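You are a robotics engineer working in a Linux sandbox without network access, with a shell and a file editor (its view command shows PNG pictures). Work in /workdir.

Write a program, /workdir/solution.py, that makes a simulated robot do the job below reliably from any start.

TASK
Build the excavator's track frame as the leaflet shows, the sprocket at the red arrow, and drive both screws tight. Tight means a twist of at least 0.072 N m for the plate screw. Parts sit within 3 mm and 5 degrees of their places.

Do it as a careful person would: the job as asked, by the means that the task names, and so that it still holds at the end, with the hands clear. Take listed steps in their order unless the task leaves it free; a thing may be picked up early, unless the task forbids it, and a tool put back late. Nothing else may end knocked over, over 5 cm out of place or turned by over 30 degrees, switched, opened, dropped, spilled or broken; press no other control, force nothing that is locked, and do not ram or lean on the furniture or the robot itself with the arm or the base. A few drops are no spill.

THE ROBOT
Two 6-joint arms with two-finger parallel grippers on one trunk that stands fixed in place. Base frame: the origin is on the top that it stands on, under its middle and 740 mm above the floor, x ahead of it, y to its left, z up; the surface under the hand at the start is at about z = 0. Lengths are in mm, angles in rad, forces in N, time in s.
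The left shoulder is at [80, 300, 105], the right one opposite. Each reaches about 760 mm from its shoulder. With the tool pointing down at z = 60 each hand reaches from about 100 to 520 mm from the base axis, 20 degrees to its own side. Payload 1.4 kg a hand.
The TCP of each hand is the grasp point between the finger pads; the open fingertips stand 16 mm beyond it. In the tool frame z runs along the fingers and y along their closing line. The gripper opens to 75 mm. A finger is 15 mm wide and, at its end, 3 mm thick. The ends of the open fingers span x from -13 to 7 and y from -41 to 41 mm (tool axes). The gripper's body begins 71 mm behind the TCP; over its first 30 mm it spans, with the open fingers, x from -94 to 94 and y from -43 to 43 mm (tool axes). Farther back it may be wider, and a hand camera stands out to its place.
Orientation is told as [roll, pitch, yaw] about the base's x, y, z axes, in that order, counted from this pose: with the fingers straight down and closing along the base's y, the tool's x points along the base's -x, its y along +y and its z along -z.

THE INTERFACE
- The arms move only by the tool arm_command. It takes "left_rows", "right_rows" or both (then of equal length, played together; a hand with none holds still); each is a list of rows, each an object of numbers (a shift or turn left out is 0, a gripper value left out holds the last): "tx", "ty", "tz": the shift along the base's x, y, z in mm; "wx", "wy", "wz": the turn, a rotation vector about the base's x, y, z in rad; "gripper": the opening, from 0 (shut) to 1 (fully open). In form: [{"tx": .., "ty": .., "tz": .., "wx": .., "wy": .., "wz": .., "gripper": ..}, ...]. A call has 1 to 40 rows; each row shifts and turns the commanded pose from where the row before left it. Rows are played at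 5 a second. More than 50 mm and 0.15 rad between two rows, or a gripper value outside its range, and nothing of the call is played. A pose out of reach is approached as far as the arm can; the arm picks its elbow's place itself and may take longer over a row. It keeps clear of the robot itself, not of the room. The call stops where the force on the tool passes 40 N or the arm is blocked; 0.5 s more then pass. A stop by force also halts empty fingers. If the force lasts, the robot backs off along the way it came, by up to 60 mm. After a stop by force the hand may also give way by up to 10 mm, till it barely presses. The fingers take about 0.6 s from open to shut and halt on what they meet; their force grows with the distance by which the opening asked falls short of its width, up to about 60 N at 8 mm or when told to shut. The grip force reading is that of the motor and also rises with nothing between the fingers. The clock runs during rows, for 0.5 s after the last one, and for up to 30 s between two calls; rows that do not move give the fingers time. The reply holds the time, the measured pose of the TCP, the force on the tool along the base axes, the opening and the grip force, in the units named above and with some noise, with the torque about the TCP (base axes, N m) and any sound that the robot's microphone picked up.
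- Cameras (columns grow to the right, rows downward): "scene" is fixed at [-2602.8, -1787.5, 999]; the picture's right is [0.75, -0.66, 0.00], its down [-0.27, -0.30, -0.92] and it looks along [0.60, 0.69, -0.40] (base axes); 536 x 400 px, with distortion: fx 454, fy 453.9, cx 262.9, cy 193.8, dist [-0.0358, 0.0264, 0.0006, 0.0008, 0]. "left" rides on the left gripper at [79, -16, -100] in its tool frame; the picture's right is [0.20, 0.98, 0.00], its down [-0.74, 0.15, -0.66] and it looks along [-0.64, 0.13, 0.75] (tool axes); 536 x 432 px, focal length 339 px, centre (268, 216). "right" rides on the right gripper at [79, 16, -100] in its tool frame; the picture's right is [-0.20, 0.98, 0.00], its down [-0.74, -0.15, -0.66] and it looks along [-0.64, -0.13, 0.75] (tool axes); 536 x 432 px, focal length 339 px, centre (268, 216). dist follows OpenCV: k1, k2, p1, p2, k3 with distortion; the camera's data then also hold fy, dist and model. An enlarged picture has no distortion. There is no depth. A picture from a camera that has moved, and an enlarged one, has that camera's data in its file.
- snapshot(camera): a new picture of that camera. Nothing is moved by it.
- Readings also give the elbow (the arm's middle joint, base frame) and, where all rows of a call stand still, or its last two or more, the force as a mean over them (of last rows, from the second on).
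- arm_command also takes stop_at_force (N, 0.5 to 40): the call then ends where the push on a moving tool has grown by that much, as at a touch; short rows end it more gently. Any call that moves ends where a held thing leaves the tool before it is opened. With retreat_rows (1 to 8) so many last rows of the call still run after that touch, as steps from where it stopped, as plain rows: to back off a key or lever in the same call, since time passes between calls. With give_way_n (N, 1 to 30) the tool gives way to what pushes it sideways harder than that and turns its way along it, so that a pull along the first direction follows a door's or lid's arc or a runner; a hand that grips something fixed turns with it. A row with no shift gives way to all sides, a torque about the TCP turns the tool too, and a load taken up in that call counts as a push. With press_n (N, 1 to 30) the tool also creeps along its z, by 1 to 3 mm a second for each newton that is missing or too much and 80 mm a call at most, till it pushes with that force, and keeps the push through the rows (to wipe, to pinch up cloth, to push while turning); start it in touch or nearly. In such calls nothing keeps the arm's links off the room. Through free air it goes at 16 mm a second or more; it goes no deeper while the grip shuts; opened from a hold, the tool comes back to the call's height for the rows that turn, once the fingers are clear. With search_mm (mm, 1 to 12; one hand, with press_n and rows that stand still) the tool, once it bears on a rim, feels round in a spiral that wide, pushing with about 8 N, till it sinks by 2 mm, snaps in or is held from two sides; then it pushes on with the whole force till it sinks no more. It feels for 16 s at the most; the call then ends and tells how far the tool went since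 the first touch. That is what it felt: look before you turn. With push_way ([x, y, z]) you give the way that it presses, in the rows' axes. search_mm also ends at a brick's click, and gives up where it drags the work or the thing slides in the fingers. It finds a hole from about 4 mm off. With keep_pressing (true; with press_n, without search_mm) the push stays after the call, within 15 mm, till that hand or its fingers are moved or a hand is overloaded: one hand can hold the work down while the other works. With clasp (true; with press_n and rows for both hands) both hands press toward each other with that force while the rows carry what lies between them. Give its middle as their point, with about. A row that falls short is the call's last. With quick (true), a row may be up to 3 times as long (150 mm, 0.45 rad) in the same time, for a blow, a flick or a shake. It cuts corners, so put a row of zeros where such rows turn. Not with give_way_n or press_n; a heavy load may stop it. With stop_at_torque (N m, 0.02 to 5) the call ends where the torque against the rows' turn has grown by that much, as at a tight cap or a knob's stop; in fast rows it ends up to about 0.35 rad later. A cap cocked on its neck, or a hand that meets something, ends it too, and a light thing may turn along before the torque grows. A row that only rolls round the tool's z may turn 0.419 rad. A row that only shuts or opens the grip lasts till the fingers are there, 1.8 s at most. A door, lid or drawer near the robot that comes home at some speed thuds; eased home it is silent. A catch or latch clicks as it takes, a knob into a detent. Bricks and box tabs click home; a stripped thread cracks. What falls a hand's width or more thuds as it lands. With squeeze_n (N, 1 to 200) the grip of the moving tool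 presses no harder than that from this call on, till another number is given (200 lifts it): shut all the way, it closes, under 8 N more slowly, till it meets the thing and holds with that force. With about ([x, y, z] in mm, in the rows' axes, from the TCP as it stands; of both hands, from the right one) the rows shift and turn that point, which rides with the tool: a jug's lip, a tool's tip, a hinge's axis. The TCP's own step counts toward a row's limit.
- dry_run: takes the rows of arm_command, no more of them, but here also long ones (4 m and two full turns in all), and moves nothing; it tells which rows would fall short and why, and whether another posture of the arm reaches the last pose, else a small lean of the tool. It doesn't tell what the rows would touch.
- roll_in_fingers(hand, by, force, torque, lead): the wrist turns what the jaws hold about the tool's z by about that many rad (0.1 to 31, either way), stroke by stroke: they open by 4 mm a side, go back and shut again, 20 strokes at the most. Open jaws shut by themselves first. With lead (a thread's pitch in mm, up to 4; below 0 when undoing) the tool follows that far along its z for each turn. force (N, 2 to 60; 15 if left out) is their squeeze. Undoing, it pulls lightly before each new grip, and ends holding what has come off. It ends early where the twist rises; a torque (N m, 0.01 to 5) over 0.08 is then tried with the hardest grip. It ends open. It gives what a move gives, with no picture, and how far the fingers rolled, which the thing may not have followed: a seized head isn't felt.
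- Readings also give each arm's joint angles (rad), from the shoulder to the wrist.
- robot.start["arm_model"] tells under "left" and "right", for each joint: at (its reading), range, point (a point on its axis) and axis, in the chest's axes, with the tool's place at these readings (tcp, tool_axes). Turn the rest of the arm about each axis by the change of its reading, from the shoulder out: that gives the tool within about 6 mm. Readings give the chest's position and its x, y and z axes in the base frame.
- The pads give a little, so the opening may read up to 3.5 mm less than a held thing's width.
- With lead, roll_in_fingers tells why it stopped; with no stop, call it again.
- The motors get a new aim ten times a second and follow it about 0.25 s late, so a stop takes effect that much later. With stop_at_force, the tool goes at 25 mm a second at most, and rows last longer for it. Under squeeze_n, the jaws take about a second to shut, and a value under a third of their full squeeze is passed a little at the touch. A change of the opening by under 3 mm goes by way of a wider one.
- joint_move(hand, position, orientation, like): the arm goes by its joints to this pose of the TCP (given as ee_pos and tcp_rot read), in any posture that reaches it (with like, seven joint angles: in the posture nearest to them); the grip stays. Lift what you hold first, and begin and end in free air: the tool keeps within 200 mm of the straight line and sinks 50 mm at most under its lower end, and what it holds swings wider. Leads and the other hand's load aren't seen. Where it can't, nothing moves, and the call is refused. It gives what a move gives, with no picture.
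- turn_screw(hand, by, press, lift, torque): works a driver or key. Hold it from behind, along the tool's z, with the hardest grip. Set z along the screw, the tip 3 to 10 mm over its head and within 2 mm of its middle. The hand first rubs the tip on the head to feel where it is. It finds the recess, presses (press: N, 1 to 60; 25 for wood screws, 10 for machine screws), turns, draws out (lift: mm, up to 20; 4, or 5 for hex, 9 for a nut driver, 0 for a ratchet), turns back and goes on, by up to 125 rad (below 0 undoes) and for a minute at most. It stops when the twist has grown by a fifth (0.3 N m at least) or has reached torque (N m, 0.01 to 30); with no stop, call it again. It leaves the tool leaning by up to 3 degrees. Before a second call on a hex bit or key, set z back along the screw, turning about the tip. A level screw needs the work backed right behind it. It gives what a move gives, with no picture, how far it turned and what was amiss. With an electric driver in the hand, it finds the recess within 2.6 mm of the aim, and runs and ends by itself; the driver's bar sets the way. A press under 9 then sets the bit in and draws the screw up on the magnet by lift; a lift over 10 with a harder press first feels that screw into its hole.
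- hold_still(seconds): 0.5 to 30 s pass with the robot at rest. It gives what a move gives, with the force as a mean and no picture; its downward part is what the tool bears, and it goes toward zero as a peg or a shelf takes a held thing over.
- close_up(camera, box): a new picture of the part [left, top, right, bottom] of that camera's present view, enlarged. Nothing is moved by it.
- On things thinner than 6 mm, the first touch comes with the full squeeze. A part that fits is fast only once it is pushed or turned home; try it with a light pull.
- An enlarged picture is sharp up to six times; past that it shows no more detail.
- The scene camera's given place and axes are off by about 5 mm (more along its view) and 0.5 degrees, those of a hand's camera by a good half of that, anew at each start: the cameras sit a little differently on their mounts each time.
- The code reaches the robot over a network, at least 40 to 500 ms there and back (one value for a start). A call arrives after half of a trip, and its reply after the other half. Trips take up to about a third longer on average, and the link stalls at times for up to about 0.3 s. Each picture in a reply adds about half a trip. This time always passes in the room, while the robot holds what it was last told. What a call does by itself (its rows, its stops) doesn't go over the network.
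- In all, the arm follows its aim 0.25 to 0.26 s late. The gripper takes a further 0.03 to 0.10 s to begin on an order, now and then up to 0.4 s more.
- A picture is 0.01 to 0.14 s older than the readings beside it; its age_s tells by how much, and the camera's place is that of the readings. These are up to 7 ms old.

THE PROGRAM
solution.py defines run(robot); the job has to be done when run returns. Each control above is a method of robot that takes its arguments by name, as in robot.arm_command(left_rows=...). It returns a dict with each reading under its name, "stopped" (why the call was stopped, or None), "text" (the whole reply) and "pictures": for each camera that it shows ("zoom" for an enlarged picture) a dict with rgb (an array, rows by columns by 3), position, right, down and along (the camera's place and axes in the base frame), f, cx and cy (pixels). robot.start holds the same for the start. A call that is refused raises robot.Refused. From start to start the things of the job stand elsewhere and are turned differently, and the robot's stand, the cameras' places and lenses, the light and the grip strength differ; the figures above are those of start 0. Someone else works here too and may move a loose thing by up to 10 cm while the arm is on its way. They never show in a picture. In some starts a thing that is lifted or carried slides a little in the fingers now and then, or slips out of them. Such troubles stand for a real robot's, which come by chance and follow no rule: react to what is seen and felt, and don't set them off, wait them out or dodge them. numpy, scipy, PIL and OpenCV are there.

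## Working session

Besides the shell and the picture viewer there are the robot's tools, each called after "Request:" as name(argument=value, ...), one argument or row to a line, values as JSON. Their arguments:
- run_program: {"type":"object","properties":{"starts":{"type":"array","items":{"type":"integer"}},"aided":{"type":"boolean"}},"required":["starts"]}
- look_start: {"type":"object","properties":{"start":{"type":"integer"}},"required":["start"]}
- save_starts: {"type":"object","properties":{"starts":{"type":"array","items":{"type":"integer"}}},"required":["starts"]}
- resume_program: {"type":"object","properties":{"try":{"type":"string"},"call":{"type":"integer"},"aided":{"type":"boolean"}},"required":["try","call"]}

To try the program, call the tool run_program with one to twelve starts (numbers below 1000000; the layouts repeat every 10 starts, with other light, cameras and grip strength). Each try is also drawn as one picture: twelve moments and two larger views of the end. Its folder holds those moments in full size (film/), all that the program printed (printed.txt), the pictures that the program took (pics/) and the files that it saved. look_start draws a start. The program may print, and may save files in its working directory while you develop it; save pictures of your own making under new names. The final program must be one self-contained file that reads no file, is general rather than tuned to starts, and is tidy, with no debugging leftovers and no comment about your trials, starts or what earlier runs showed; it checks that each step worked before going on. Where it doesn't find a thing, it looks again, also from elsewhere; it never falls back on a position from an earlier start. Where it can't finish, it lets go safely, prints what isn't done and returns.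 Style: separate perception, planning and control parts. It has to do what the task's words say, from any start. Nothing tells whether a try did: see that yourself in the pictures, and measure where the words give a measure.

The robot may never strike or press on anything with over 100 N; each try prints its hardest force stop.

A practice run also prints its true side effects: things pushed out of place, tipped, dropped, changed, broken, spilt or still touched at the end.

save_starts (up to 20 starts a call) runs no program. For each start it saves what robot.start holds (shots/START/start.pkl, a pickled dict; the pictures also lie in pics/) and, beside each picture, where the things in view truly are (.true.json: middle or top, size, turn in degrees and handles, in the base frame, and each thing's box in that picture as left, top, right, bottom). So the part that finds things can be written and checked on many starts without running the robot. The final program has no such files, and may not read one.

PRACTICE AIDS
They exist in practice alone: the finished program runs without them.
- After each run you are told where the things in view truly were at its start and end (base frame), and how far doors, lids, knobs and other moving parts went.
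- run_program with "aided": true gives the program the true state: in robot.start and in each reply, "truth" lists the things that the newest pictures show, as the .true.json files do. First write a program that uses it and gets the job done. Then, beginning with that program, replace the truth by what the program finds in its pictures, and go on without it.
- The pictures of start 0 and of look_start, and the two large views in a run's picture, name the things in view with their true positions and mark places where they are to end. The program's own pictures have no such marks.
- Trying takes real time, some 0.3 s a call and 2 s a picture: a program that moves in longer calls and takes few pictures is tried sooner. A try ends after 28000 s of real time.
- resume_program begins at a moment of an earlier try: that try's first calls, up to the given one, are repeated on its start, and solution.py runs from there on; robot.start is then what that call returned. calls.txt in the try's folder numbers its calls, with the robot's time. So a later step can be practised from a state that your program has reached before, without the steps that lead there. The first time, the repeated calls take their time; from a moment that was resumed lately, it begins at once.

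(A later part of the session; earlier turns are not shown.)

```bash
cd /workdir; cat src/a_geometry.py src/b_shapes.py src/c_arm.py
```

```text
"""Builds the excavator's track frame as its leaflet shows and drives both screws tight.

Parts of this file: geometry, the known shapes, the arm model, perception, planning, control, the job.
Lengths are in mm and angles in rad.  A pose is a 4 x 4 matrix.
"""
import itertools
import re
from contextlib import suppress
from dataclasses import dataclass
from functools import cache, cached_property, partial

import cv2
import numpy as np
from scipy.spatial import ConvexHull
from scipy.spatial.transform import Rotation

# ======================================================================================================
# Geometry
# ======================================================================================================

UP = np.array([0.0, 0.0, 1.0])
FINGERS_DOWN = np.diag([-1.0, 1.0, -1.0])


def unit(v):
    return v / np.maximum(np.linalg.norm(v, axis=-1, keepdims=True), 1e-12)


def norm(v):
    return float(np.linalg.norm(v))


def wrap(angle):
    return (angle + np.pi) % (2 * np.pi) - np.pi


def cross(a, b):
    return np.array([a[1] * b[2] - a[2] * b[1], a[2] * b[0] - a[0] * b[2], a[0] * b[1] - a[1] * b[0]])


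def turn(vector):
    """The rotation matrix of a rotation vector."""
    x, y, z = vector
    angle = (x * x + y * y + z * z) ** 0.5
    if angle < 1e-12:
        return np.eye(3)
    k = np.array([[0, -z, y], [z, 0, -x], [-y, x, 0]]) / angle
    return np.eye(3) + np.sin(angle) * k + (1 - np.cos(angle)) * k @ k


def turn_of(matrix):
    """The rotation vector of a rotation matrix."""
    return Rotation.from_matrix(matrix[:3, :3]).as_rotvec()


def turn_between(a, b):
    """The least rotation that takes direction a to direction b."""
    axis = cross(a, b)
    return turn(unit(axis) * np.arctan2(norm(axis), np.dot(a, b)))


def pose(position=(0, 0, 0), rotation=None):
    result = np.eye(4)
    result[:3, 3] = position
    if rotation is not None:
        result[:3, :3] = rotation
    return result


def flat_pose(x, y, yaw=0.0, z=0.0):
    return pose((x, y, z), turn((0, 0, yaw)))


def inverse(p):
    return pose(-p[:3, :3].T @ p[:3, 3], p[:3, :3].T)


def apply(p, points):
    return np.asarray(points, float) @ p[:3, :3].T + p[:3, 3]


def shifted(p, shift):
    return pose(p[:3, 3] + shift, p[:3, :3])


def turned_about(point, rotation):
    return pose(point - rotation @ point, rotation)


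def nudged(p, step):
    """The pose shifted by step[:3] and turned about its own origin by step[3:]."""
    return pose(p[:3, 3] + step[:3], turn(step[3:]) @ p[:3, :3])


def difference(a, b):
    """The step that nudges pose b onto pose a."""
    return np.concatenate([a[:3, 3] - b[:3, 3], turn_of(a[:3, :3] @ b[:3, :3].T)])


def yaw_of(p):
    return float(np.arctan2(p[1, 0], p[0, 0]))


def lean_of(p):
    return float(np.arccos(np.clip(p[2, 2], -1, 1)))


def heading(angle):
    return np.array([np.cos(angle), np.sin(angle), 0.0])


def hand_rotation(yaw, tilt=0.0):
    """Fingers down and closing level, the camera facing along yaw, the tips swung forward by tilt."""
    return turn((0, 0, yaw)) @ turn((0, -tilt, 0)) @ FINGERS_DOWN


def hand_yaw(tool):
    return float(np.arctan2(-tool[0, 1], tool[1, 1]))


def levelled(p, z):
    return flat_pose(*p[:2, 3], yaw_of(p), z)


def upright(part, point, axis=UP):
    """The part's pose with its foot at the point, turned as little as possible to stand along the axis."""
    return pose(point, turn_between(part[:3, 2], axis) @ part[:3, :3])


def at_distance(p, eye, distance):
    """The pose slid along the line of sight until it is that far from the eye."""
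    return pose(eye + distance * unit(p[:3, 3] - eye), p[:3, :3])
from a_geometry import *
# ======================================================================================================
# The known shapes: the edges that a camera sees of each, and the solids with which it hides other things
# ======================================================================================================


def line_edge(a, b, count, inset=0.0):
    """Points along a straight edge, each with its tangent: rows of six numbers."""
    a, b = np.array(a, float), np.array(b, float)
    along = unit(b - a)
    steps = inset + (norm(b - a) - 2 * inset) * (np.arange(count) + 0.5) / count
    return np.hstack([a + steps[:, None] * along, np.tile(along, (count, 1))])


def circle_edge(x, y, z, radius, count):
    angle = 2 * np.pi * (np.arange(count) + 0.5) / count
    c, s, zero = np.cos(angle), np.sin(angle), np.zeros(count)
    return np.column_stack([x + radius * c, y + radius * s, z + zero, -s, c, zero])


@dataclass
class Cylinder:
    radius: float
    bottom: float
    top: float
    x: float = 0.0
    y: float = 0.0

    @property
    def hull(self):
        return np.vstack([circle_edge(self.x, self.y, z, self.radius, 16)[:, :3] for z in (self.bottom, self.top)])

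    def hides(self, points, eye, margin):
        rays = eye - points
        rise = np.where(np.abs(rays[:, 2]) < 1e-6, 1e-6, rays[:, 2])
        ends = (np.array([[self.bottom - margin], [self.top + margin]]) - points[:, 2]) / rise
        first, last = np.maximum(ends.min(0), 0), np.minimum(ends.max(0), 1)
        offset = points[:, :2] - (self.x, self.y)
        nearest = -(offset * rays[:, :2]).sum(1) / np.maximum((rays[:, :2] ** 2).sum(1), 1e-9)
        closest = offset + rays[:, :2] * np.clip(nearest, first, np.maximum(first, last))[:, None]
        return (first < last) & (np.linalg.norm(closest, axis=1) < self.radius + margin)


class Convex:
    def __init__(self, corners):
        self.corners = np.array(corners, float)
        self.planes = np.unique(ConvexHull(self.corners).equations.round(6), axis=0)

    @classmethod
    def box(cls, xs, ys, zs):
        return cls(list(itertools.product(xs, ys, zs)))

    def distance(self, points):
        """A lower bound of the distance from the solid; negative inside."""
        return (points @ self.planes[:, :3].T + self.planes[:, 3]).max(-1)

    def hides(self, points, eye, margin):
        start = points @ self.planes[:, :3].T + self.planes[:, 3] - margin
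        slope = (eye - points) @ self.planes[:, :3].T
        crossing = -start / np.where(np.abs(slope) < 1e-9, 1e-9, slope)
        first = np.where(slope < -1e-9, crossing, 0).max(1)
        last = np.where(slope > -1e-9, crossing, 1).min(1)
        return np.maximum(first, 0) < np.minimum(last, 1)


def unhidden(edges, eye, solids, margin):
    seen = np.ones(len(edges), bool)
    for solid in solids:
        seen &= ~solid.hides(edges[:, :3], eye, margin)
    return seen


def prism_edges(sides, bottom, top, eye, spacing, inset):
    """The silhouette of upright walls, each given by its two corners in counterclockwise order."""
    edges = []
    for a, b in sides:
        facing = np.dot(eye[:2] - a, (b[1] - a[1], a[0] - b[0])) > 0
        z = bottom if facing else top
        edges.append(line_edge((*a, z), (*b, z), int(norm(b - a) / spacing) + 1, inset))
    return edges


class Turned:
    """A part made on a lathe, standing on its z axis.

    steps are its stacked cylinders and marks further circles on its top; held with the fingertips at grip_level
    it is grip_width wide.  Fallen over, it rests on the two rims (radius, z) of rests_on; let go with a lean
    of up to safe_lean, it rights itself.
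    """
    turns = (0.0,)

    def __init__(self, name, steps, marks, grip_level, grip_width, rests_on=None):
        self.name, self.marks, self.rests_on = name, marks, rests_on
        self.grip_level, self.grip_width = grip_level, grip_width
        self.solids = [Cylinder(*step) for step in steps]
        self.radius = max(solid.radius for solid in self.solids)
        self.height = max(z for _, z in marks)
        self.safe_lean = 0.3 if self.solids[0].radius > 5 else 0.0

    @property
    def hull(self):
        return Cylinder(self.radius, 0, self.height).hull

    @property
    def lying(self):
        """Its pose when it has fallen over along x, or None for a part that doesn't stay so."""
        if self.rests_on is None:
            return None
        (low_radius, low), (high_radius, high) = self.rests_on
        rotation = turn((0, np.arctan2(high - low, high_radius - low_radius), 0))
        return pose(-(rotation @ (low_radius, 0, low))[2] * UP, rotation)

    def round_edges(self, eye, solids):
        edges = [circle_edge(0, 0, z, radius, 24) for radius, z in self.marks]
        radii = [0] + [solid.radius for solid in solids] + [0]
        for below, solid, above in zip(radii, solids, radii[2:]):
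            count = 36 if solid.radius < 20 else 56
            edges += [circle_edge(0, 0, z, solid.radius, count)
                      for z, neighbour in ((solid.bottom, below), (solid.top, above)) if neighbour < solid.radius]
            graze = np.arccos(min(1.0, solid.radius / max(norm(eye[:2]), 1e-6)))
            for side in (-graze, graze):
                foot = heading(np.arctan2(eye[1], eye[0]) + side) * solid.radius
                edges.append(line_edge(foot + solid.bottom * UP, foot + solid.top * UP,
                                       int(round(solid.top - solid.bottom)) // 2 + 1))
        return edges

    def edges(self, eye):
        edges = np.vstack(self.round_edges(eye, self.solids))
        return edges[unhidden(edges, eye, self.solids, -0.08)]


class Sprocket(Turned):
    turns = np.radians(np.arange(-12, 12, 2.4))
    tooth = np.array([(23.5, -3.4), (29, -1.1), (29, 1.1), (23.5, 3.4)])

    def __init__(self):
        super().__init__("drive sprocket", [(23, 5, 11), (12, 11, 19.5)], [(6.95, 20), (6.25, 19.3)], 14, 24)
        self.radius = 29.0
        teeth = [self.tooth @ turn(UP * angle)[:2, :2] for angle in np.radians(np.arange(0, 360, 24))]
        self.sides = [side for tooth in teeth for side in zip(tooth, tooth[1:])]

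    def edges(self, eye):
        edges = np.vstack(self.round_edges(eye, self.solids[1:]) + prism_edges(self.sides, 5, 10.8, eye, 2.5, 0.3))
        return edges[unhidden(edges, eye, self.solids, -0.08)]


BUSH = Turned("axle bush", [(9.5, 0, 3), (6, 3, 22.2)], [(4.75, 23), (4.2, 22.45)], 9, 12, [(9.5, 3), (6, 22.2)])
TRACK_ROLLER = Turned("track roller", [(12, 0.4, 2.9), (10.2, 2.9, 20), (12, 20, 22.5)], [(4, 23), (3.3, 22.3)],
                      10, 24, [(12, 0.4), (12, 22.5)])
CARRIER_ROLLER = Turned("carrier roller", [(8, 0.4, 8), (7, 8, 15), (8, 15, 22.5)], [(7.5, 23), (4, 23), (3.3, 22.3)],
                        10, 16, [(8, 0.4), (8, 22.5)])
IDLER = Turned("idler wheel", [(24, 0.4, 7), (26.5, 7, 13), (24, 13, 19.6)], [(6.95, 20), (6.25, 19.3)], 4, 53)
SPROCKET = Sprocket()
SCREW = Turned("plate screw", [(2.5, 0.5, 12), (4.6, 12, 14.8)], [(3.7, 15.7), (2.9, 15.7)], 9.5, 9,
               [(2.5, 0.5), (4.6, 12)])
PARTS = [BUSH, TRACK_ROLLER, CARRIER_ROLLER, IDLER, SPROCKET, SCREW]

OUTLINE = np.array([(-88, -28), (88, -28), (134, -13), (134, 9), (80, 28), (-80, 28), (-134, 9), (-134, -13)], float)
ARROW = np.array([(-111, -2), (-83.5, -12), (-83.5, 8)])
AXLES = [(-122, -2), (122, -2)]
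TRACK_PINS = [(-69, -21), (-23, -21), (23, -21), (69, -21)]
CARRIER_PINS = [(-70, 21), (70, 21)]
POSTS = [(-30, 10), (36, 10)]
REST_LEVEL, BLOCK_LEVEL, PLATE_WIDTH = 14.0, 12.0, 56.0
SCREW_LENGTH, SCREW_PITCH, SCREW_TRAVEL = 12.0, 0.8, 5.0
SHEET, FLANGE, POST_TOP, PIN_TOP, AXLE_TOP, PLATE_THICKNESS = 5.0, 3.0, 29.0, 33.2, 36.0, 4.0


def sheet_rim(spacing):
    """Points around the outline of frame and side plate."""
    corners = np.column_stack([OUTLINE, np.zeros(len(OUTLINE))])
    return np.vstack([line_edge(a, b, int(norm(b - a) / spacing) + 1)[:, :3] for a, b in zip(corners, np.roll(corners, -1, 0))])


def sheet_edges(eye, bottom, top, face):
    """The outline that frame and side plate share, and the red arrow on the face of both."""
    edges = prism_edges(zip(OUTLINE, np.roll(OUTLINE, -1, 0)), bottom, top, eye, 3.5, 5)
    return edges + [line_edge((*a, face), (*b, face), 10, 2.5) for a, b in zip(ARROW, np.roll(ARROW, -1, 0))]


def sheet_hull(top):
    return np.array([(*corner, z) for corner in OUTLINE for z in (0, top)])


class Frame:
    """The track frame, with the parts on it that hide some of its edges."""
    name, radius = "track frame", 134.0
    pins = ([Cylinder(4.0, SHEET, 34.7, *at) for at in AXLES]
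            + [Cylinder(2.95, SHEET, 31.95, *at) for at in TRACK_PINS + CARRIER_PINS]
            + [Cylinder(4.9, SHEET, 28.5, *at) for at in POSTS])

    def __init__(self, seats=()):
        self.parts = [Cylinder(seat.shape.radius, seat.level, seat.level + seat.shape.height, *seat.at) for seat in seats]
        self.solids = self.pins + self.parts
        self.hull = np.vstack([sheet_hull(SHEET)] + [solid.hull for solid in self.solids])

    def edges(self, eye):
        sheet = np.vstack(sheet_edges(eye, 0.7, 4.7, SHEET))
        tops = np.vstack([circle_edge(pin.x, pin.y, pin.top, pin.radius, 14) for pin in self.pins]
                         + [circle_edge(*at, 28.5, 2.2, 10) for at in POSTS])
        return np.vstack([sheet[unhidden(sheet, eye, self.solids, 1.0)], tops[unhidden(tops, eye, self.parts, 0.3)]])


class Plate:
    name, radius = "side plate", 134.0
    hull = sheet_hull(PLATE_THICKNESS)
    solids = [Convex(hull)]
    holes = [(at, 4.3) for at in AXLES] + [(at, 3.4) for at in TRACK_PINS + CARRIER_PINS] + [(at, 2.8) for at in POSTS]

    def edges(self, eye):
        rims = [circle_edge(*at, PLATE_THICKNESS, radius, 14) for at, radius in self.holes]
        return np.vstack(sheet_edges(eye, 0, PLATE_THICKNESS, PLATE_THICKNESS) + rims)


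class ArmFoot:
    """The sheet by which an arm is fixed to the table, with the arm's base on it."""
    radius = 100.0

    def edges(self, eye):
        sides = [line_edge((x, -90, 3), (x, 90, 3), 40) for x in (-35, 35)]
        ends = [line_edge((-25, y, 3), (25, y, 3), 14) for y in (-100, 100)]
        holes = [circle_edge(x, y, 3, 3.3, 8) for x in (-20, 20) for y in (-90, -50, 50, 90)]
        edges = np.vstack(sides + ends + holes)
        return edges[unhidden(edges, eye, [Cylinder(42, 0, 140)], 0)]


class Fingertips:
    """The outline of the ends of both fingers when they are fully open, in the tool's frame."""
    lines = [((5, 0, 15.8), (-5.5, 0, 16), 5), ((-6, 0, 15.3), (-15, 0, 6), 8), ((5, 0, 15.6), (5, 1, 15.6), 1),
             ((5, 1.3, 16.2), (5, 2.3, 16.2), 2), ((5, 3.1, 14.8), (5, 7.5, -9), 16)]

    def edges(self, eye):
        return np.vstack([line_edge(*(np.add(end, (0, FULL_OPENING / 2, 0)) * (1, side, 1) for end in (a, b)), count)
                          for side in (-1, 1) for a, b, count in self.lines])


FRAME, PLATE, ARM_FOOT, FINGERTIPS = Frame(), Plate(), ArmFoot(), Fingertips()
FULL_OPENING = 75.0


@dataclass(eq=False)
class Seat:
    """Where on the frame a part belongs, and the levels of the pin's top and of the tightest place that it goes over."""
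    shape: Turned
    at: tuple
    level: float
    pin_top: float
    entry: float

    @property
    def pose(self):
        return flat_pose(*self.at, z=self.level)


@dataclass(eq=False)
class Thing:
    shape: object
    pose: np.ndarray

    @property
    def hull(self):
        return apply(self.pose, self.shape.hull)

    @property
    def middle(self):
        return self.hull.mean(0)

    @property
    def lies(self):
        """Whether it has fallen over."""
        return lean_of(self.pose) > 0.7


# In the leaflet's order; the first axle is the one at the red arrow.
SEATS = ([Seat(BUSH, at, SHEET, AXLE_TOP, AXLE_TOP) for at in AXLES]
         + [Seat(shape, at, SHEET + FLANGE, AXLE_TOP, SHEET + BUSH.height) for shape, at in zip((SPROCKET, IDLER), AXLES)]
         + [Seat(TRACK_ROLLER, at, SHEET, PIN_TOP, PIN_TOP) for at in TRACK_PINS]
         + [Seat(CARRIER_ROLLER, at, SHEET, PIN_TOP, PIN_TOP) for at in CARRIER_PINS])


@cache
def gripper_solids(opening):
    """Both fingers, each in two pieces, and the gripper's body, in the tool's frame."""
    sections = [(16.5, -5.5, 5, 3), (6, -15, 6, 4.7), (-10, -22, 6, 8), (-58, -44, 6, 34)]
    fingers = [Convex([(x, side * (opening / 2 + y), z) for z, back, front, thick in piece
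                       for x in (back, front) for y in (0, thick)])
               for side in (-1, 1) for piece in (sections[:3], sections[2:])]
    return fingers + [Convex.box((-75, 6), (-90, 90), (-100, -56))]
from a_geometry import *
# ======================================================================================================
# The arm model
# ======================================================================================================

JOINTS = [0, 1, 3, 4, 5, 6]
FINGERTIP = np.array([0.0, 0.0, 16.0])


def read_tool(reply, side):
    angles = reply[side + "_tcp_rot"]
    return pose(reply[side + "_ee_pos"], Rotation.from_euler("xyz", angles).as_matrix() @ FINGERS_DOWN)


def read_joints(reply, side):
    return np.array(reply[side + "_joint angles"])[JOINTS]


def read_camera(picture):
    axes = np.array([picture["right"], picture["down"], picture["along"]]).T
    return pose(picture["position"], Rotation.from_matrix(axes).as_matrix())


@dataclass
class Posture:
    """A point on and the direction of each joint's axis, and the torque that the arm's weight puts on it."""
    points: np.ndarray
    axes: np.ndarray
    torques: np.ndarray

    @property
    def leans(self):
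        """To which side of its slack each joint is pressed, from -1 to 1."""
        return np.tanh(8 * self.torques)


class ArmModel:
    """An arm's kinematics, and what is known of the errors between its motor readings and where it really is.

    leeway is a function that asks the robot how much room it leaves the tool between two sets of joint readings;
    failed holds the joint readings of grasps that did not work out.
    """

    OFFSET, GIVE, SLACK = slice(0, 6), slice(6, 12), slice(12, 18)
    BASE_TURN, BASE_SHIFT, TOOL_SHIFT, CAMERA_TURN = slice(18, 21), slice(21, 24), slice(24, 27), slice(27, 30)
    ERROR_SPREAD = np.r_[np.radians([2, 1.5, 1.5, 2.5, 2.5, 2.5]), np.radians([0.01, 0.06, 0.08, 0.3, 0.6, 0.8]),
                         np.radians([0.01, 0.1, 0.1, 0.15, 0.15, 0.15]), np.radians([0.5, 1.5, 0.01]), 8, 8, 0.7,
                         [1.5] * 3, [0.006] * 3]
    USUAL_ERRORS = np.r_[np.zeros(6), np.radians([0, 0.06, 0.06, 0.45, 0.8, 0]), np.zeros(18)]

    def __init__(self, start, side, leeway=None):
        self.leeway, self.failed = leeway, []
        model = start["arm_model"][side]
        chest = pose(start["chest position"], np.array(start["chest axes"]).T)
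        self.rest = np.array(model["at"])[JOINTS]
        self.low, self.high = np.array(model["range"])[JOINTS].T
        self.points = apply(chest, model["point"])[JOINTS]
        self.axes = unit(np.array(model["axis"])[JOINTS] @ chest[:3, :3].T)
        self.rest_tool = chest @ pose(model["tcp"], Rotation.from_matrix(np.array(model["tool_axes"]).T).as_matrix())
        self.base = self.points[0] * [1, 1, 0]
        self.sense = np.sign(self.axes[0, 2])
        self.given_mount = inverse(read_tool(start, side)) @ read_camera(start["pictures"][side])
        self.mount = self.given_mount
        self.errors = self.USUAL_ERRORS
        self.certainty = np.diag(1 / self.ERROR_SPREAD ** 2)

    def forward(self, q):
        """The tool's pose as it is read at these joint readings, and the joints' points and axes."""
        rotation, shift = np.eye(3), np.zeros(3)
        points, axes = np.empty((6, 3)), np.empty((6, 3))
        for i in range(6):
            points[i], axes[i] = rotation @ self.points[i] + shift, rotation @ self.axes[i]
            rotation = rotation @ turn(self.axes[i] * (q[i] - self.rest[i]))
            shift = points[i] - rotation @ self.points[i]
        return pose(shift, rotation) @ self.rest_tool, points, axes

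    def posture(self, q):
        tool, points, axes = self.forward(q)
        masses = np.array([(points[1] + points[2]) / 2, (points[2] + points[3]) / 2, points[4],
                           apply(tool, (-30, 0, -110))])
        weights = np.array([13.7, 9.8, 7.8, 8.8]) / 1000
        carried = np.array([1, 2, 4, 5]) >= np.arange(6)[:, None]
        arms = masses - points[:, None]
        moments = arms[..., 0] * axes[:, None, 1] - arms[..., 1] * axes[:, None, 0]
        return Posture(points, axes, (moments * carried) @ weights)

    def base_error(self):
        return shifted(turned_about(self.points[0], turn(self.errors[self.BASE_TURN])), self.errors[self.BASE_SHIFT])

    def joint_errors(self, posture):
        return self.errors[self.OFFSET] + self.errors[self.GIVE] * posture.torques + self.errors[self.SLACK] * posture.leans

    def bend(self, posture):
        motion = self.base_error()
        for point, axis, angle in zip(posture.points, posture.axes, self.joint_errors(posture)):
            motion = motion @ turned_about(point, turn(axis * angle))
        return motion

    def real(self, posture, reading):
        """Where the tool is when it is read so."""
        return self.bend(posture) @ reading @ pose(self.errors[self.TOOL_SHIFT])

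    def reading(self, posture, tool):
        """How the tool is read when it is there."""
        return inverse(self.bend(posture)) @ tool @ pose(-self.errors[self.TOOL_SHIFT])

    def real_at(self, q):
        return self.real(self.posture(q), self.forward(q)[0])

    @property
    def camera_on_tool(self):
        return turned_about(FINGERTIP, turn(self.errors[self.CAMERA_TURN])) @ self.mount

    def sensitivity(self, posture, tool, point):
        """How each error shifts and turns a thing that the camera sees at this point."""
        def about(centres, axes):
            return np.hstack([np.cross(axes, point - centres), axes])

        joints = about(posture.points, posture.axes)
        return np.vstack([joints, joints * posture.torques[:, None], joints * posture.leans[:, None],
                          about(self.points[0], np.eye(3)), np.eye(3, 6), tool[:3, :3].T @ np.eye(3, 6),
                          about(apply(tool, FINGERTIP), tool[:3, :3].T)]).T

    def azimuth(self, point):
        return float(np.arctan2(point[1] - self.base[1], point[0] - self.base[0]))

    def radius(self, point):
        return norm(np.asarray(point)[:2] - self.base[:2])

    def solve(self, tool, near=None, margin=0.03):
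        """The joint readings that really put the tool there, or None where it is out of reach."""
        tool = inverse(self.base_error()) @ tool @ pose(-self.errors[self.TOOL_SHIFT])
        if near is None:
            azimuth = self.azimuth(apply(tool, (-43, 0, -166)))
            roll = wrap(azimuth - hand_yaw(tool))
            near = np.array([self.sense * azimuth, 0.4, 1.6, 1.0, np.pi / 2, self.sense * roll])
        q = np.array(near, float)
        weights = np.array([1, 1, 1, 200, 200, 200])
        for _ in range(20):
            now, points, axes = self.forward(q)
            miss = difference(tool, now) * weights
            if norm(miss) < 0.05:
                q = q - self.joint_errors(self.posture(q))
                return q if np.all((q > self.low + margin) & (q < self.high - margin)) else None
            jacobian = np.vstack([np.cross(axes, now[:3, 3] - points).T, 200 * axes.T])
            step = np.linalg.solve(jacobian.T @ jacobian + np.eye(6), jacobian.T @ miss)
            q = np.clip(q + step * min(1, 0.6 / np.abs(step).max()), self.low - 0.3, self.high + 0.3)
        return None
```

```bash
cd /workdir; cat src/d_fit.py src/e_scene.py
```

```text
from b_shapes import *
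from c_arm import *
# ======================================================================================================
# Perception: fitting the known shapes to pictures
# ======================================================================================================

PICTURE_SIZE = np.array([536, 432])


class View:
    """A picture from a hand's camera, with what is needed to tell where that camera really was."""

    def __init__(self, picture, arm, q, opening):
        self.rgb = picture["rgb"]
        self.f = picture["f"]
        self.centre = np.array([picture["cx"], picture["cy"]]) - 0.5
        self.arm, self.opening = arm, opening
        self.posture = arm.posture(q)
        self.reading = read_camera(picture) @ inverse(arm.given_mount)
        lab = cv2.cvtColor(self.rgb.astype(np.float32) / 255, cv2.COLOR_RGB2Lab) * np.float32([1, 1.3, 1.3])
        self.lab = cv2.GaussianBlur(lab, (0, 0), 0.7)
        self.gripper = gripper_solids(round(opening))
        self.update()

    def update(self):
        """Places the camera by the arm's present calibration."""
        self.tool = self.arm.real(self.posture, self.reading)
        self.camera = self.tool @ self.arm.camera_on_tool
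        self.eye = self.camera[:3, 3]

    def pixels(self, points):
        local = (np.asarray(points, float) - self.eye) @ self.camera[:3, :3]
        return local[..., :2] / np.maximum(local[..., 2:], 1.0) * self.f + self.centre

    def rays(self, pixels):
        flat = (np.asarray(pixels, float) - self.centre) / self.f
        return unit(np.concatenate([flat, np.ones_like(flat[..., :1])], -1) @ self.camera[:3, :3].T)

    def on_level(self, pixels, z):
        rays = self.rays(pixels)
        return self.eye + rays * (z - self.eye[2]) / np.minimum(rays[..., 2:], -1e-3)

    def in_picture(self, pixels, border=3):
        return np.all((pixels > border) & (pixels < np.array(self.rgb.shape[1::-1]) - 1 - border), -1)

    def in_sight(self, points, others=(), margin=0.7):
        """Which points lie in the picture, hidden neither by the gripper nor by the other (shape, pose) things."""
        seen = self.in_picture(self.pixels(points))
        for solids, place in [(self.gripper, self.tool)] + [(shape.solids, place) for shape, place in others]:
            back = inverse(place)
            seen &= unhidden(apply(back, points), apply(back, self.eye), solids, margin)
        return seen

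    def outline(self, shape, place, others=()):
        """The shape's edge points as seen here: their places in the room and the picture, and their normals."""
        edges = shape.edges(apply(inverse(place), self.eye))
        points, tangents = apply(place, edges[:, :3]), edges[:, 3:] @ place[:3, :3].T
        if shape is not FINGERTIPS:
            seen = self.in_sight(points, others)
            points, tangents = points[seen], tangents[seen]
        pixels = self.pixels(points)
        return points, pixels, unit(self.pixels(points + 0.1 * tangents) - pixels)[:, ::-1] * (1, -1)

    def edge_peaks(self, pixels, normals, reach):
        """Along each normal: the offsets of the colour steps, and their strengths."""
        offsets = np.arange(-reach - 2, reach + 3)
        tangents = normals[:, ::-1] * (1, -1)
        grid = (pixels[:, None, None] + normals[:, None, None] * offsets[:, None, None]
                + tangents[:, None, None] * np.array([-1.3, 0, 1.3])[:, None])
        colours = cv2.remap(self.lab, grid.reshape(len(pixels), -1, 2).astype(np.float32), None, cv2.INTER_LINEAR,
                            borderMode=cv2.BORDER_REPLICATE).reshape(len(pixels), len(offsets), 3, 3).mean(2)
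        slope = np.linalg.norm(colours[:, 2:] - colours[:, :-2], axis=2) / 2
        before, at, after = slope[:, :-2], slope[:, 1:-1], slope[:, 2:]
        peak = (at >= before) & (at > after) & (at > 0.6)
        between = (before - after) / np.minimum(2 * (before - 2 * at + after), -1e-9)
        return offsets[2:-2] + np.where(peak, between, 0), np.where(peak, at, 0)

    @cached_property
    def edge_field(self):
        """Edge strength and direction at each pixel, as the two parts of a doubled angle."""
        lab = cv2.GaussianBlur(self.lab, (0, 0), 0.8)
        gx, gy = cv2.Sobel(lab, -1, 1, 0) / 8, cv2.Sobel(lab, -1, 0, 1) / 8
        xx, yy, xy = (gx * gx).sum(2), (gy * gy).sum(2), (gx * gy).sum(2)
        gain = 1 / (xx + yy + 1.5 ** 2)
        return [cv2.GaussianBlur(part * gain, (0, 0), 1.0) for part in (xx - yy, 2 * xy)]

    def match(self, pixels, normals, reach):
        """How well these edge points meet the picture's edges at each shift of up to reach pixels."""
        size = 2 * reach + 1
        pixels = pixels.round().astype(int)
        corner = pixels.min(0)
        span = pixels.max(0) - corner + 1
        total = np.zeros((size, size), np.float32)
        weights = (normals[:, 0] ** 2 - normals[:, 1] ** 2, 2 * normals[:, 0] * normals[:, 1])
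        for part, weight in zip(self.edge_field, weights):
            kernel = np.zeros(span[::-1], np.float32)
            np.add.at(kernel, tuple((pixels - corner).T[::-1]), weight)
            window = cv2.warpAffine(part, np.float32([[1, 0, reach - corner[0]], [0, 1, reach - corner[1]]]),
                                    tuple(int(n) for n in span + size - 1), flags=cv2.INTER_NEAREST)
            total += cv2.matchTemplate(window, kernel, cv2.TM_CCORR)
        return total / len(pixels)


@dataclass
class Fit:
    pose: np.ndarray
    share: float = 0.0
    count: int = 0
    information: np.ndarray = None

    @property
    def good(self):
        return self.share > 0.55 and self.count > 20


def search(view, shape, guess, reach, turns=(0.0,), scales=(1.0,), others=(), level=False):
    """The pose within reach (mm) of the guess at which the shape's edges best meet the picture's.

    The guess is swung about the camera, or with level it slides over the table; it is tried at each turn about
    the line of sight (the upright, with level) and at each scale.
    """
    points = view.outline(shape, guess, others)[0]
    if len(points) < 10:
        return guess, 0.0
    middle = points.mean(0)
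    sight = middle - view.eye
    reach = int(np.ceil(reach * view.f / norm(sight)))
    best = (guess, -1.0)
    for angle, scale in itertools.product(turns, scales):
        centre = view.eye + sight / scale
        tried = shifted(turned_about(middle, turn((UP if level else unit(sight)) * angle)) @ guess, centre - middle)
        points, pixels, normals = view.outline(shape, tried, others)
        if len(points) < 10:
            continue
        scores = view.match(pixels, normals, reach)
        row, column = np.unravel_index(scores.argmax(), scores.shape)
        if scores[row, column] > best[1]:
            pixel = view.pixels(centre) + (column - reach, row - reach)
            move = (pose(view.on_level(pixel, centre[2]) - centre) if level
                    else turned_about(view.eye, turn_between(unit(sight), view.rays(pixel))))
            best = (move @ tried, float(scores[row, column]))
    return best


def refine(views, shape, guess, spread, others=(), widths=(4, 2.5, 1.5, 1, 0.8), expected=None):
    """Draws the shape's edges onto those in the pictures.

    spread tells how far (shifts and turns along the room's axes) the pose may lie from the expected one.
    """
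    expected = guess if expected is None else expected
    prior = np.diag(1 / np.square(spread)) if np.ndim(spread) == 1 else np.linalg.inv(spread)
    place = guess
    for width in widths:
        rows, misses, strengths = [], [], []
        for view in views:
            points, pixels, normals = view.outline(shape, place, others)
            if not len(points):
                continue
            offsets, strength = view.edge_peaks(pixels, normals, int(2.5 * width) + 1)
            liking = np.sqrt(np.minimum(strength, 10)) * np.exp(-offsets ** 2 / (2 * (1.5 * width) ** 2))
            chosen = np.arange(len(points)), liking.argmax(1)
            local = (points - view.eye) @ view.camera[:3, :3]
            pull = np.column_stack([normals, -(normals * local[:, :2]).sum(1) / local[:, 2]])
            pull = (pull * view.f / local[:, 2:]) @ view.camera[:3, :3].T
            rows.append(np.hstack([pull, np.cross(points - place[:3, 3], pull)]))
            misses.append(offsets[chosen])
            strengths.append(strength[chosen])
        if not rows:
            return Fit(guess, information=prior)
        jacobian, miss, strength = np.vstack(rows), np.concatenate(misses), np.concatenate(strengths)
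        away, step = difference(place, expected), np.zeros(6)
        for _ in range(5):
            weight = np.minimum(strength, 3) / 3 / (1 + ((miss - jacobian @ step) / (0.7 * width + 0.3)) ** 2) ** 2
            information = jacobian.T @ (jacobian * weight[:, None])
            step = np.linalg.solve(information + prior, jacobian.T @ (weight * miss) - prior @ away)
        place = nudged(place, step)
    met = (np.abs(miss - jacobian @ step) < 1.2) & (strength > 0)
    return Fit(place, float(met.mean()), int(met.sum()), information)


def fit_sheet_freely(view, shape, guess, others=()):
    """The pose of the frame or the plate in a picture of an arm whose calibration can't be trusted yet."""
    spread = [20] * 3 + [0.1] * 3
    guess = search(view, shape, guess, 10 + 0.16 * norm(guess[:3, 3] - view.eye), np.radians(np.arange(-9, 10, 1.5)),
                   (0.9, 0.95, 1, 1.05, 1.1), others)[0]
    guess = refine([view], shape, guess, spread, others, (5, 3, 2, 1.2)).pose
    guess = search(view, shape, guess, 6, np.radians([-1, 0, 1]), (0.98, 1, 1.02), others)[0]
    return refine([view], shape, guess, spread, others, (3, 2, 1.2, 0.8, 0.8))


def fit_lying(views, shape, guess, reach, turns, others=()):
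    """The pose of a thing that rests level near the guess, searched in the first picture and refined in all."""
    guess = search(views[0], shape, guess, reach, turns, others=others, level=True)[0]
    return refine(views, shape, guess, [5, 5, 1.0, 0.006, 0.006, 0.1], others)


def fit_held(view, shape, guess, others=()):
    """The pose of a part between the fingers, where it may have slid or swung about their closing line."""
    across = view.tool[:3, 1]
    spread = np.zeros((6, 6))
    spread[:3, :3] = 2.0 ** 2 * np.eye(3) - (2.0 ** 2 - 0.5 ** 2) * np.outer(across, across)
    spread[3:, 3:] = 0.02 ** 2 * np.eye(3) + 0.04 ** 2 * np.outer(across, across) + np.outer(guess[:3, 2], guess[:3, 2])
    best = None
    for swing in (0, -0.15, 0.15, -0.3, 0.3):
        swung = turned_about(apply(guess, UP * shape.height * 0.7), turn(across * swing)) @ guess
        found = search(view, shape, swung, 5, others=others)[0]
        fit = refine([view], shape, found, spread, others, (5, 3.5, 2.5, 1.5, 1, 0.8), pose(found[:3, 3], swung[:3, :3]))
        if best is None or fit.share > best.share + 0.03:
            best = fit
        if best.share > 0.8:
            break
    return best


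def fit_on_pin(view, shape, seat, heights, others=()):
    """The pose of a part on a pin or in a hole, where it may be stuck at about one of these heights over its seat."""
    fits = []
    for height in heights:
        guess = shifted(seat, height * UP)
        found = search(view, shape, guess, 2.5, shape.turns, others=others, level=True)[0]
        fits.append(refine([view], shape, found, [0.4, 0.4, 3, 0.02, 0.02, 1], others, expected=pose(guess[:3, 3], found[:3, :3])))
        if fits[-1].share > 0.8:
            break
    return max(fits, key=lambda fit: fit.share)


def camera_mount(view):
    """The camera's pose on the tool, as a picture of the open fingertips shows it."""
    guess = search(view, FINGERTIPS, view.tool, 10, np.radians([-1, 0, 1]), np.arange(0.92, 1.09, 0.02))[0]
    fit = refine([view], FINGERTIPS, guess, [10] * 3 + [0.006] * 3, widths=(2, 1.2, 0.8, 0.8))
    return shifted(view.arm.mount, FINGERTIP - apply(inverse(view.tool) @ fit.pose, FINGERTIP))


class Sighting:
    """A thing's pose relative to the camera of one picture, and how sure that is."""

    def __init__(self, view, thing, fit):
        self.view, self.thing = view, thing
        self.relative = inverse(view.camera) @ fit.pose
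        centre, size = fit.pose[:3, 3], thing.shape.radius
        lever = np.eye(6)
        lever[:3, 3:] = np.cross(centre - apply(view.tool, (0, 0, -130)), np.eye(3)).T
        play = lever @ np.diag(np.square([0.25] * 3 + [0.002] * 3)) @ lever.T
        depth = np.r_[(centre - view.eye) * 0.15 / size, 0, 0, 0]
        lean = np.diag(np.square([0, 0, 0] + [0.4 / size] * 3))
        noise = np.linalg.inv(fit.information + 1e-4 * np.eye(6)) + play + np.outer(depth, depth) + lean
        self.whiten = np.linalg.inv(np.linalg.cholesky(noise))


def learn(arm, sightings, unmeasured):
    """Calibrates the arm by its sightings, and with it measures where the unmeasured things lie on their levels.

    Returns for each sighting how many standard deviations of it stay unexplained.
    """
    count, level_moves = len(arm.errors), np.eye(6)[:, [0, 1, 5]]
    prior = np.diag(np.r_[1 / arm.ERROR_SPREAD ** 2, [1e-6] * 3 * len(unmeasured)])
    for attempt in range(7):
        normal, gradient, unexplained = prior.copy(), prior[:, :count] @ (arm.USUAL_ERRORS - arm.errors), []
        for sighting in sightings:
            view = sighting.view
            view.update()
            seen = view.camera @ sighting.relative
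            miss = sighting.whiten @ difference(sighting.thing.pose, seen)
            jacobian = sighting.whiten @ np.hstack([arm.sensitivity(view.posture, view.tool, seen[:3, 3])]
                                                   + [-level_moves * (thing is sighting.thing) for thing in unmeasured])
            unexplained.append(norm(miss) / 6 ** 0.5)
            weight = 1 / (1 + (unexplained[-1] / 2.5) ** 2) if attempt > 1 else 1.0
            normal += weight * jacobian.T @ jacobian
            gradient += weight * jacobian.T @ miss
        step = np.linalg.solve(normal, gradient)
        arm.errors = arm.errors + step[:count]
        for thing, move in zip(unmeasured, step[count:].reshape(-1, 3)):
            thing.pose = nudged(thing.pose, level_moves @ move)
    arm.certainty = np.linalg.inv(np.linalg.inv(normal)[:count, :count])
    return np.array(unexplained)
from d_fit import *
# ======================================================================================================
# Perception: what stands on the table
# ======================================================================================================

WORK_MIDDLE = np.array([150.0, -150.0, 0.0])
MAP_CELL = 4.0
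MAP = np.dstack([*np.meshgrid(np.arange(-300, 900, MAP_CELL), np.arange(-900, 900, MAP_CELL)), np.zeros((450, 300))])


def disc(diameter):
    size = int(diameter) // 2 * 2 + 1
    return cv2.getStructuringElement(cv2.MORPH_ELLIPSE, (size, size))


def morph(mask, operation, diameter):
    return cv2.morphologyEx(mask.astype(np.uint8), operation, disc(diameter)) > 0


def log_colours(rgb):
    """Per pixel the logarithms of green, of red over green and of blue over green."""
    logs = np.log(cv2.GaussianBlur(rgb.astype(np.float32), (0, 0), 1.0) + 6)
    return np.dstack([logs[..., 1], logs[..., 0] - logs[..., 1], logs[..., 2] - logs[..., 1]])


def sample(view, image, points):
    """The image's values where the view shows these points; zero outside of it."""
    pixels = view.pixels(points).astype(np.float32)
    values = cv2.remap(image.astype(np.float32), pixels.reshape(-1, pixels.shape[-2], 2), None, cv2.INTER_NEAREST)
    return values.reshape(pixels.shape[:-1] + image.shape[2:])


def covered(view, hulls, margin=0):
    """The pixels that these convex sets of points cover, and those up to margin pixels around them."""
    mask = np.zeros(view.rgb.shape[:2], np.uint8)
    for points in hulls:
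        ahead = points[(points - view.eye) @ view.camera[:3, 2] > 20]
        if len(ahead) > 2:
            cv2.fillConvexPoly(mask, cv2.convexHull(view.pixels(ahead).round().astype(np.int32)), 1)
    return morph(mask, cv2.MORPH_DILATE, 2 * margin + 1)


def behind_gripper(view):
    return covered(view, [apply(view.tool, solid.corners) for solid in view.gripper], view.f / 60)


class TableColour:
    """The green of the table's top as one camera shows it."""

    def __init__(self, views):
        colours = np.vstack([log_colours(view.rgb)[~behind_gripper(view) & (view.rgb.max(2) < 250)][::7] for view in views])
        colours = colours[(colours[:, 1] + colours[:, 2] / 2 < 0) & (colours[:, 0] > np.median(colours[:, 0]) - 0.4)]
        counts, reds, blues = np.histogram2d(colours[:, 1], colours[:, 2], np.arange(-0.8, 0.6, 0.02))
        row, column = np.unravel_index(cv2.GaussianBlur(counts, (0, 0), 1).argmax(), counts.shape)
        self.green = np.median(colours[np.linalg.norm(colours[:, 1:] - (reds[row], blues[column]), axis=1) < 0.05], 0)

    def relative(self, view):
        return log_colours(view.rgb) - self.green

    def table(self, view):
        light, red, blue = self.relative(view).transpose(2, 0, 1)
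        washed_out = (view.rgb[..., 1] > 250) & (view.rgb[..., 2] > 200) & (self.green[0] > np.log(215))
        return (np.hypot(red, blue) < 0.09) & (light > -0.7) | washed_out

    def wooden(self, view):
        _, red, blue = self.relative(view).transpose(2, 0, 1)
        return (red > 0.15) & (blue < -0.12)

    def pale(self, view):
        """Paper, and the floor beyond the table's edge."""
        light, red, blue = self.relative(view).transpose(2, 0, 1)
        return (light > -0.25) & (red - blue < 0.4)


def find_sheets(view, colour):
    """Frame and side plate, found by their red arrows: (shape, fit) for each that the view shows."""
    relative, table, open_view = colour.relative(view), colour.table(view), ~behind_gripper(view)
    red = relative[..., 1] > np.where(relative[..., 2] > -0.25, 0.45, 0.7)
    _, _, stats, centres = cv2.connectedComponentsWithStats(red.astype(np.uint8))
    inner, outer = sheet_rim(6) * (0.92, 0.7, 1), sheet_rim(6) * (1.1, 1.4, 1)
    found = []
    for area, centre in zip(stats[1:, cv2.CC_STAT_AREA], centres[1:]):
        area *= (norm(view.on_level(centre, 0) - view.eye) / view.f) ** 2
        if not 100 < area < 700:
            continue
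        around = view.on_level(centre, 0) + circle_edge(0, 0, 0, 16, 12)[:, :3]
        yellow = np.median(sample(view, relative[..., 1] - relative[..., 2], around)) > 0.22
        shape, level, face = (PLATE, REST_LEVEL, PLATE_THICKNESS) if yellow else (FRAME, 0.0, SHEET)
        arrow = view.on_level(centre, level + face) - face * UP
        places = [flat_pose(*arrow[:2], yaw, level) @ pose((*-ARROW.mean(0), 0)) for yaw in np.radians(np.arange(0, 360, 3))]
        votes = np.where(table, 1.0, -1.0) * open_view
        inside, outside = (sample(view, votes, np.array([apply(place, ring) for place in places])).mean(1)
                           for ring in (inner, outer))
        best = np.argmax(outside - inside)
        if outside[best] > 0.15 and inside[best] < -0.4:
            fit = fit_sheet_freely(view, shape, places[best])
            if fit.share > 0.6 and fit.count > 80:
                found.append((shape, fit))
    return found


def bulky(mask, scale):
    """What of a mask (scale: mm a pixel) belongs to things far larger than the loose parts."""
    inner = cv2.distanceTransform(mask.astype(np.uint8), cv2.DIST_L2, 3) * scale > 36
    return mask & (cv2.distanceTransform((~inner).astype(np.uint8), cv2.DIST_L2, 3) * scale < 56)


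@dataclass
class Overview:
    """A picture from high above the table, with its camera's table colour and the robot's parts that stand in it."""
    view: View
    colour: TableColour
    robot: list

    def open_to_view(self):
        return ~behind_gripper(self.view) & ~covered(self.view, self.robot, 3)

    def odd_pixels(self, sheets):
        """What differs from the bare table around it, and belongs neither to these hulls nor to anything bulky."""
        view, scale = self.view, self.view.eye[2] / self.view.f
        known = covered(view, sheets, 3 / scale) | ~self.open_to_view()
        table = self.colour.table(view)
        weight = (morph(table, cv2.MORPH_ERODE, 4 / scale) & ~known).astype(np.float32)
        weighted = np.dstack([view.lab * weight[..., None], weight])
        ground = cv2.GaussianBlur(weighted, (0, 0), 5 / scale) + 0.02 * cv2.blur(weighted, (int(80 / scale),) * 2)
        odd = np.linalg.norm(view.lab - ground[..., :3] / (ground[..., 3:] + 1e-6), axis=2) > 9
        large = morph(bulky(~morph(table, cv2.MORPH_OPEN, 5 / scale) & ~known, scale), cv2.MORPH_DILATE, 6 / scale)
        return morph(odd, cv2.MORPH_CLOSE, 4 / scale) & ~known & ~large


def thickest_spot(view, odd):
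    """The middle of the thickest patch of odd pixels and that patch, or None where only specks are left."""
    scale = view.eye[2] / view.f
    depth = cv2.distanceTransform(odd.astype(np.uint8), cv2.DIST_L2, 3) * scale
    row, column = np.unravel_index(depth.argmax(), depth.shape)
    if depth[row, column] < 1.7:
        return None
    rows, columns = np.indices(odd.shape)
    labels = cv2.connectedComponents(odd.astype(np.uint8))[1]
    patch = (labels == labels[row, column]) & (np.hypot(rows - row, columns - column) * scale < 45)
    return np.array([columns[patch].mean(), rows[patch].mean()]), patch


def fit_part(view, shape, pixel, reach, lying=False, level=0.0):
    """The best pose of a part that stands or lies within reach (mm) of what the view shows at that pixel."""
    rest = shifted(shape.lying if lying else pose(), level * UP)
    middle = apply(rest, UP * shape.height / 2)
    guess = shifted(rest, view.on_level(pixel, middle[2]) - middle)
    return fit_lying([view], shape, guess, reach, np.radians(np.arange(0, 360, 12)) if lying else shape.turns)


def identify(view, colour, pixel, reach):
    """The part that an enlarged picture shows near that pixel, on the table or in the screw block; or None."""
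    def located(shape, lying):
        fit = fit_part(view, shape, pixel, reach, lying)
        if fit.share < 0.62 or fit.count < 25:
            return None
        hull, scale = Thing(shape, fit.pose).hull, norm(fit.pose[:3, 3] - view.eye) / view.f
        around = covered(view, [hull], 5 / scale) & ~covered(view, [hull], 1.5 / scale)
        if colour.table(view)[around].mean() > 0.4:
            return shape, fit
        if shape is SCREW and not lying and colour.pale(view)[around].mean() < 0.3:
            return shape, fit_part(view, shape, view.pixels(hull.mean(0)), 4, level=BLOCK_LEVEL)
        return None

    for lying in (False, True):
        found = list(filter(None, (located(shape, lying) for shape in PARTS if shape.rests_on or not lying)))
        if found:
            shape, fit = max(found, key=lambda item: item[1].count * item[1].share ** 2)
            return Thing(shape, fit.pose)
    return None


class TableMap:
    """Where the table has been seen bare, where the air has been seen through at a screwdriver's height, and the rest."""

    def __init__(self):
        self.bare, self.airy = np.zeros((2, *MAP.shape[:2]), bool)
        self.times_seen, self.times_pale = np.zeros((2, *MAP.shape[:2]))

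    def add(self, overview):
        view, colour, clear = overview.view, overview.colour, overview.open_to_view()
        table = colour.table(view)
        self.bare |= sample(view, clear & morph(table, cv2.MORPH_OPEN, view.f / 100), MAP) > 0
        low = morph(clear & morph(table | colour.wooden(view), cv2.MORPH_CLOSE, view.f / 80), cv2.MORPH_ERODE, view.f / 40)
        self.airy |= sample(view, low, np.array([MAP + level * UP for level in (115, 140, 165)])).any(0)
        self.times_seen += sample(view, clear, MAP)
        self.times_pale += sample(view, clear & colour.pale(view), MAP)

    @staticmethod
    def at(cells, points):
        index = ((np.asarray(points)[..., :2] - MAP[0, 0, :2]) / MAP_CELL).round().astype(int)
        index = np.clip(index, 0, np.array(cells.shape[::-1]) - 1)
        return cells[index[..., 1], index[..., 0]]

    def clutter(self, known):
        """Upright columns (x, y, radius, top) that fill what stands on the table apart from the known hulls.

        Small things are low; bulky ones are as tall as the tool block or its drivers or, if pale, slope like the leaflet.
        """
        free = np.zeros(self.bare.shape, np.uint8)
        for hull in known:
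            cv2.fillConvexPoly(free, cv2.convexHull(((hull - MAP[0, 0])[:, :2] / MAP_CELL).round().astype(np.int32)), 1)
        free = self.bare | morph(free, cv2.MORPH_DILATE, 24 / MAP_CELL)
        unseen, paleness = self.times_seen == 0, self.times_pale / np.maximum(self.times_seen, 1)
        taken = morph(~unseen & ~free, cv2.MORPH_OPEN, 3)
        pale = cv2.blur(paleness * taken, (21, 21)) > 0.3 * cv2.blur(1.0 * taken, (21, 21))
        tall, sloping = bulky(taken, MAP_CELL) & ~pale, bulky(taken | unseen, MAP_CELL) & taken & pale
        drivers = tall & morph(tall & ~self.airy, cv2.MORPH_DILATE, 3)
        points = MAP[::3, ::3][(taken | unseen)[::3, ::3]]
        toward_robot = points[:, None] - unit(points - WORK_MIDDLE)[:, None] * np.arange(0, 200, MAP_CELL)[:, None]
        behind_edge = np.cumsum(self.at(free, toward_robot), axis=1) == 0
        on_slope = (self.at(sloping, toward_robot) & behind_edge).any(1) & ~behind_edge[:, -1]
        tops = np.select([self.at(drivers, points), self.at(tall, points), on_slope, self.at(taken & ~sloping, points)],
                         [230, 72, 1.4 * MAP_CELL * behind_edge.sum(1), 19])
        return np.column_stack([points[:, :2], np.full(len(points), 8.0), tops])[tops > 0]
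```

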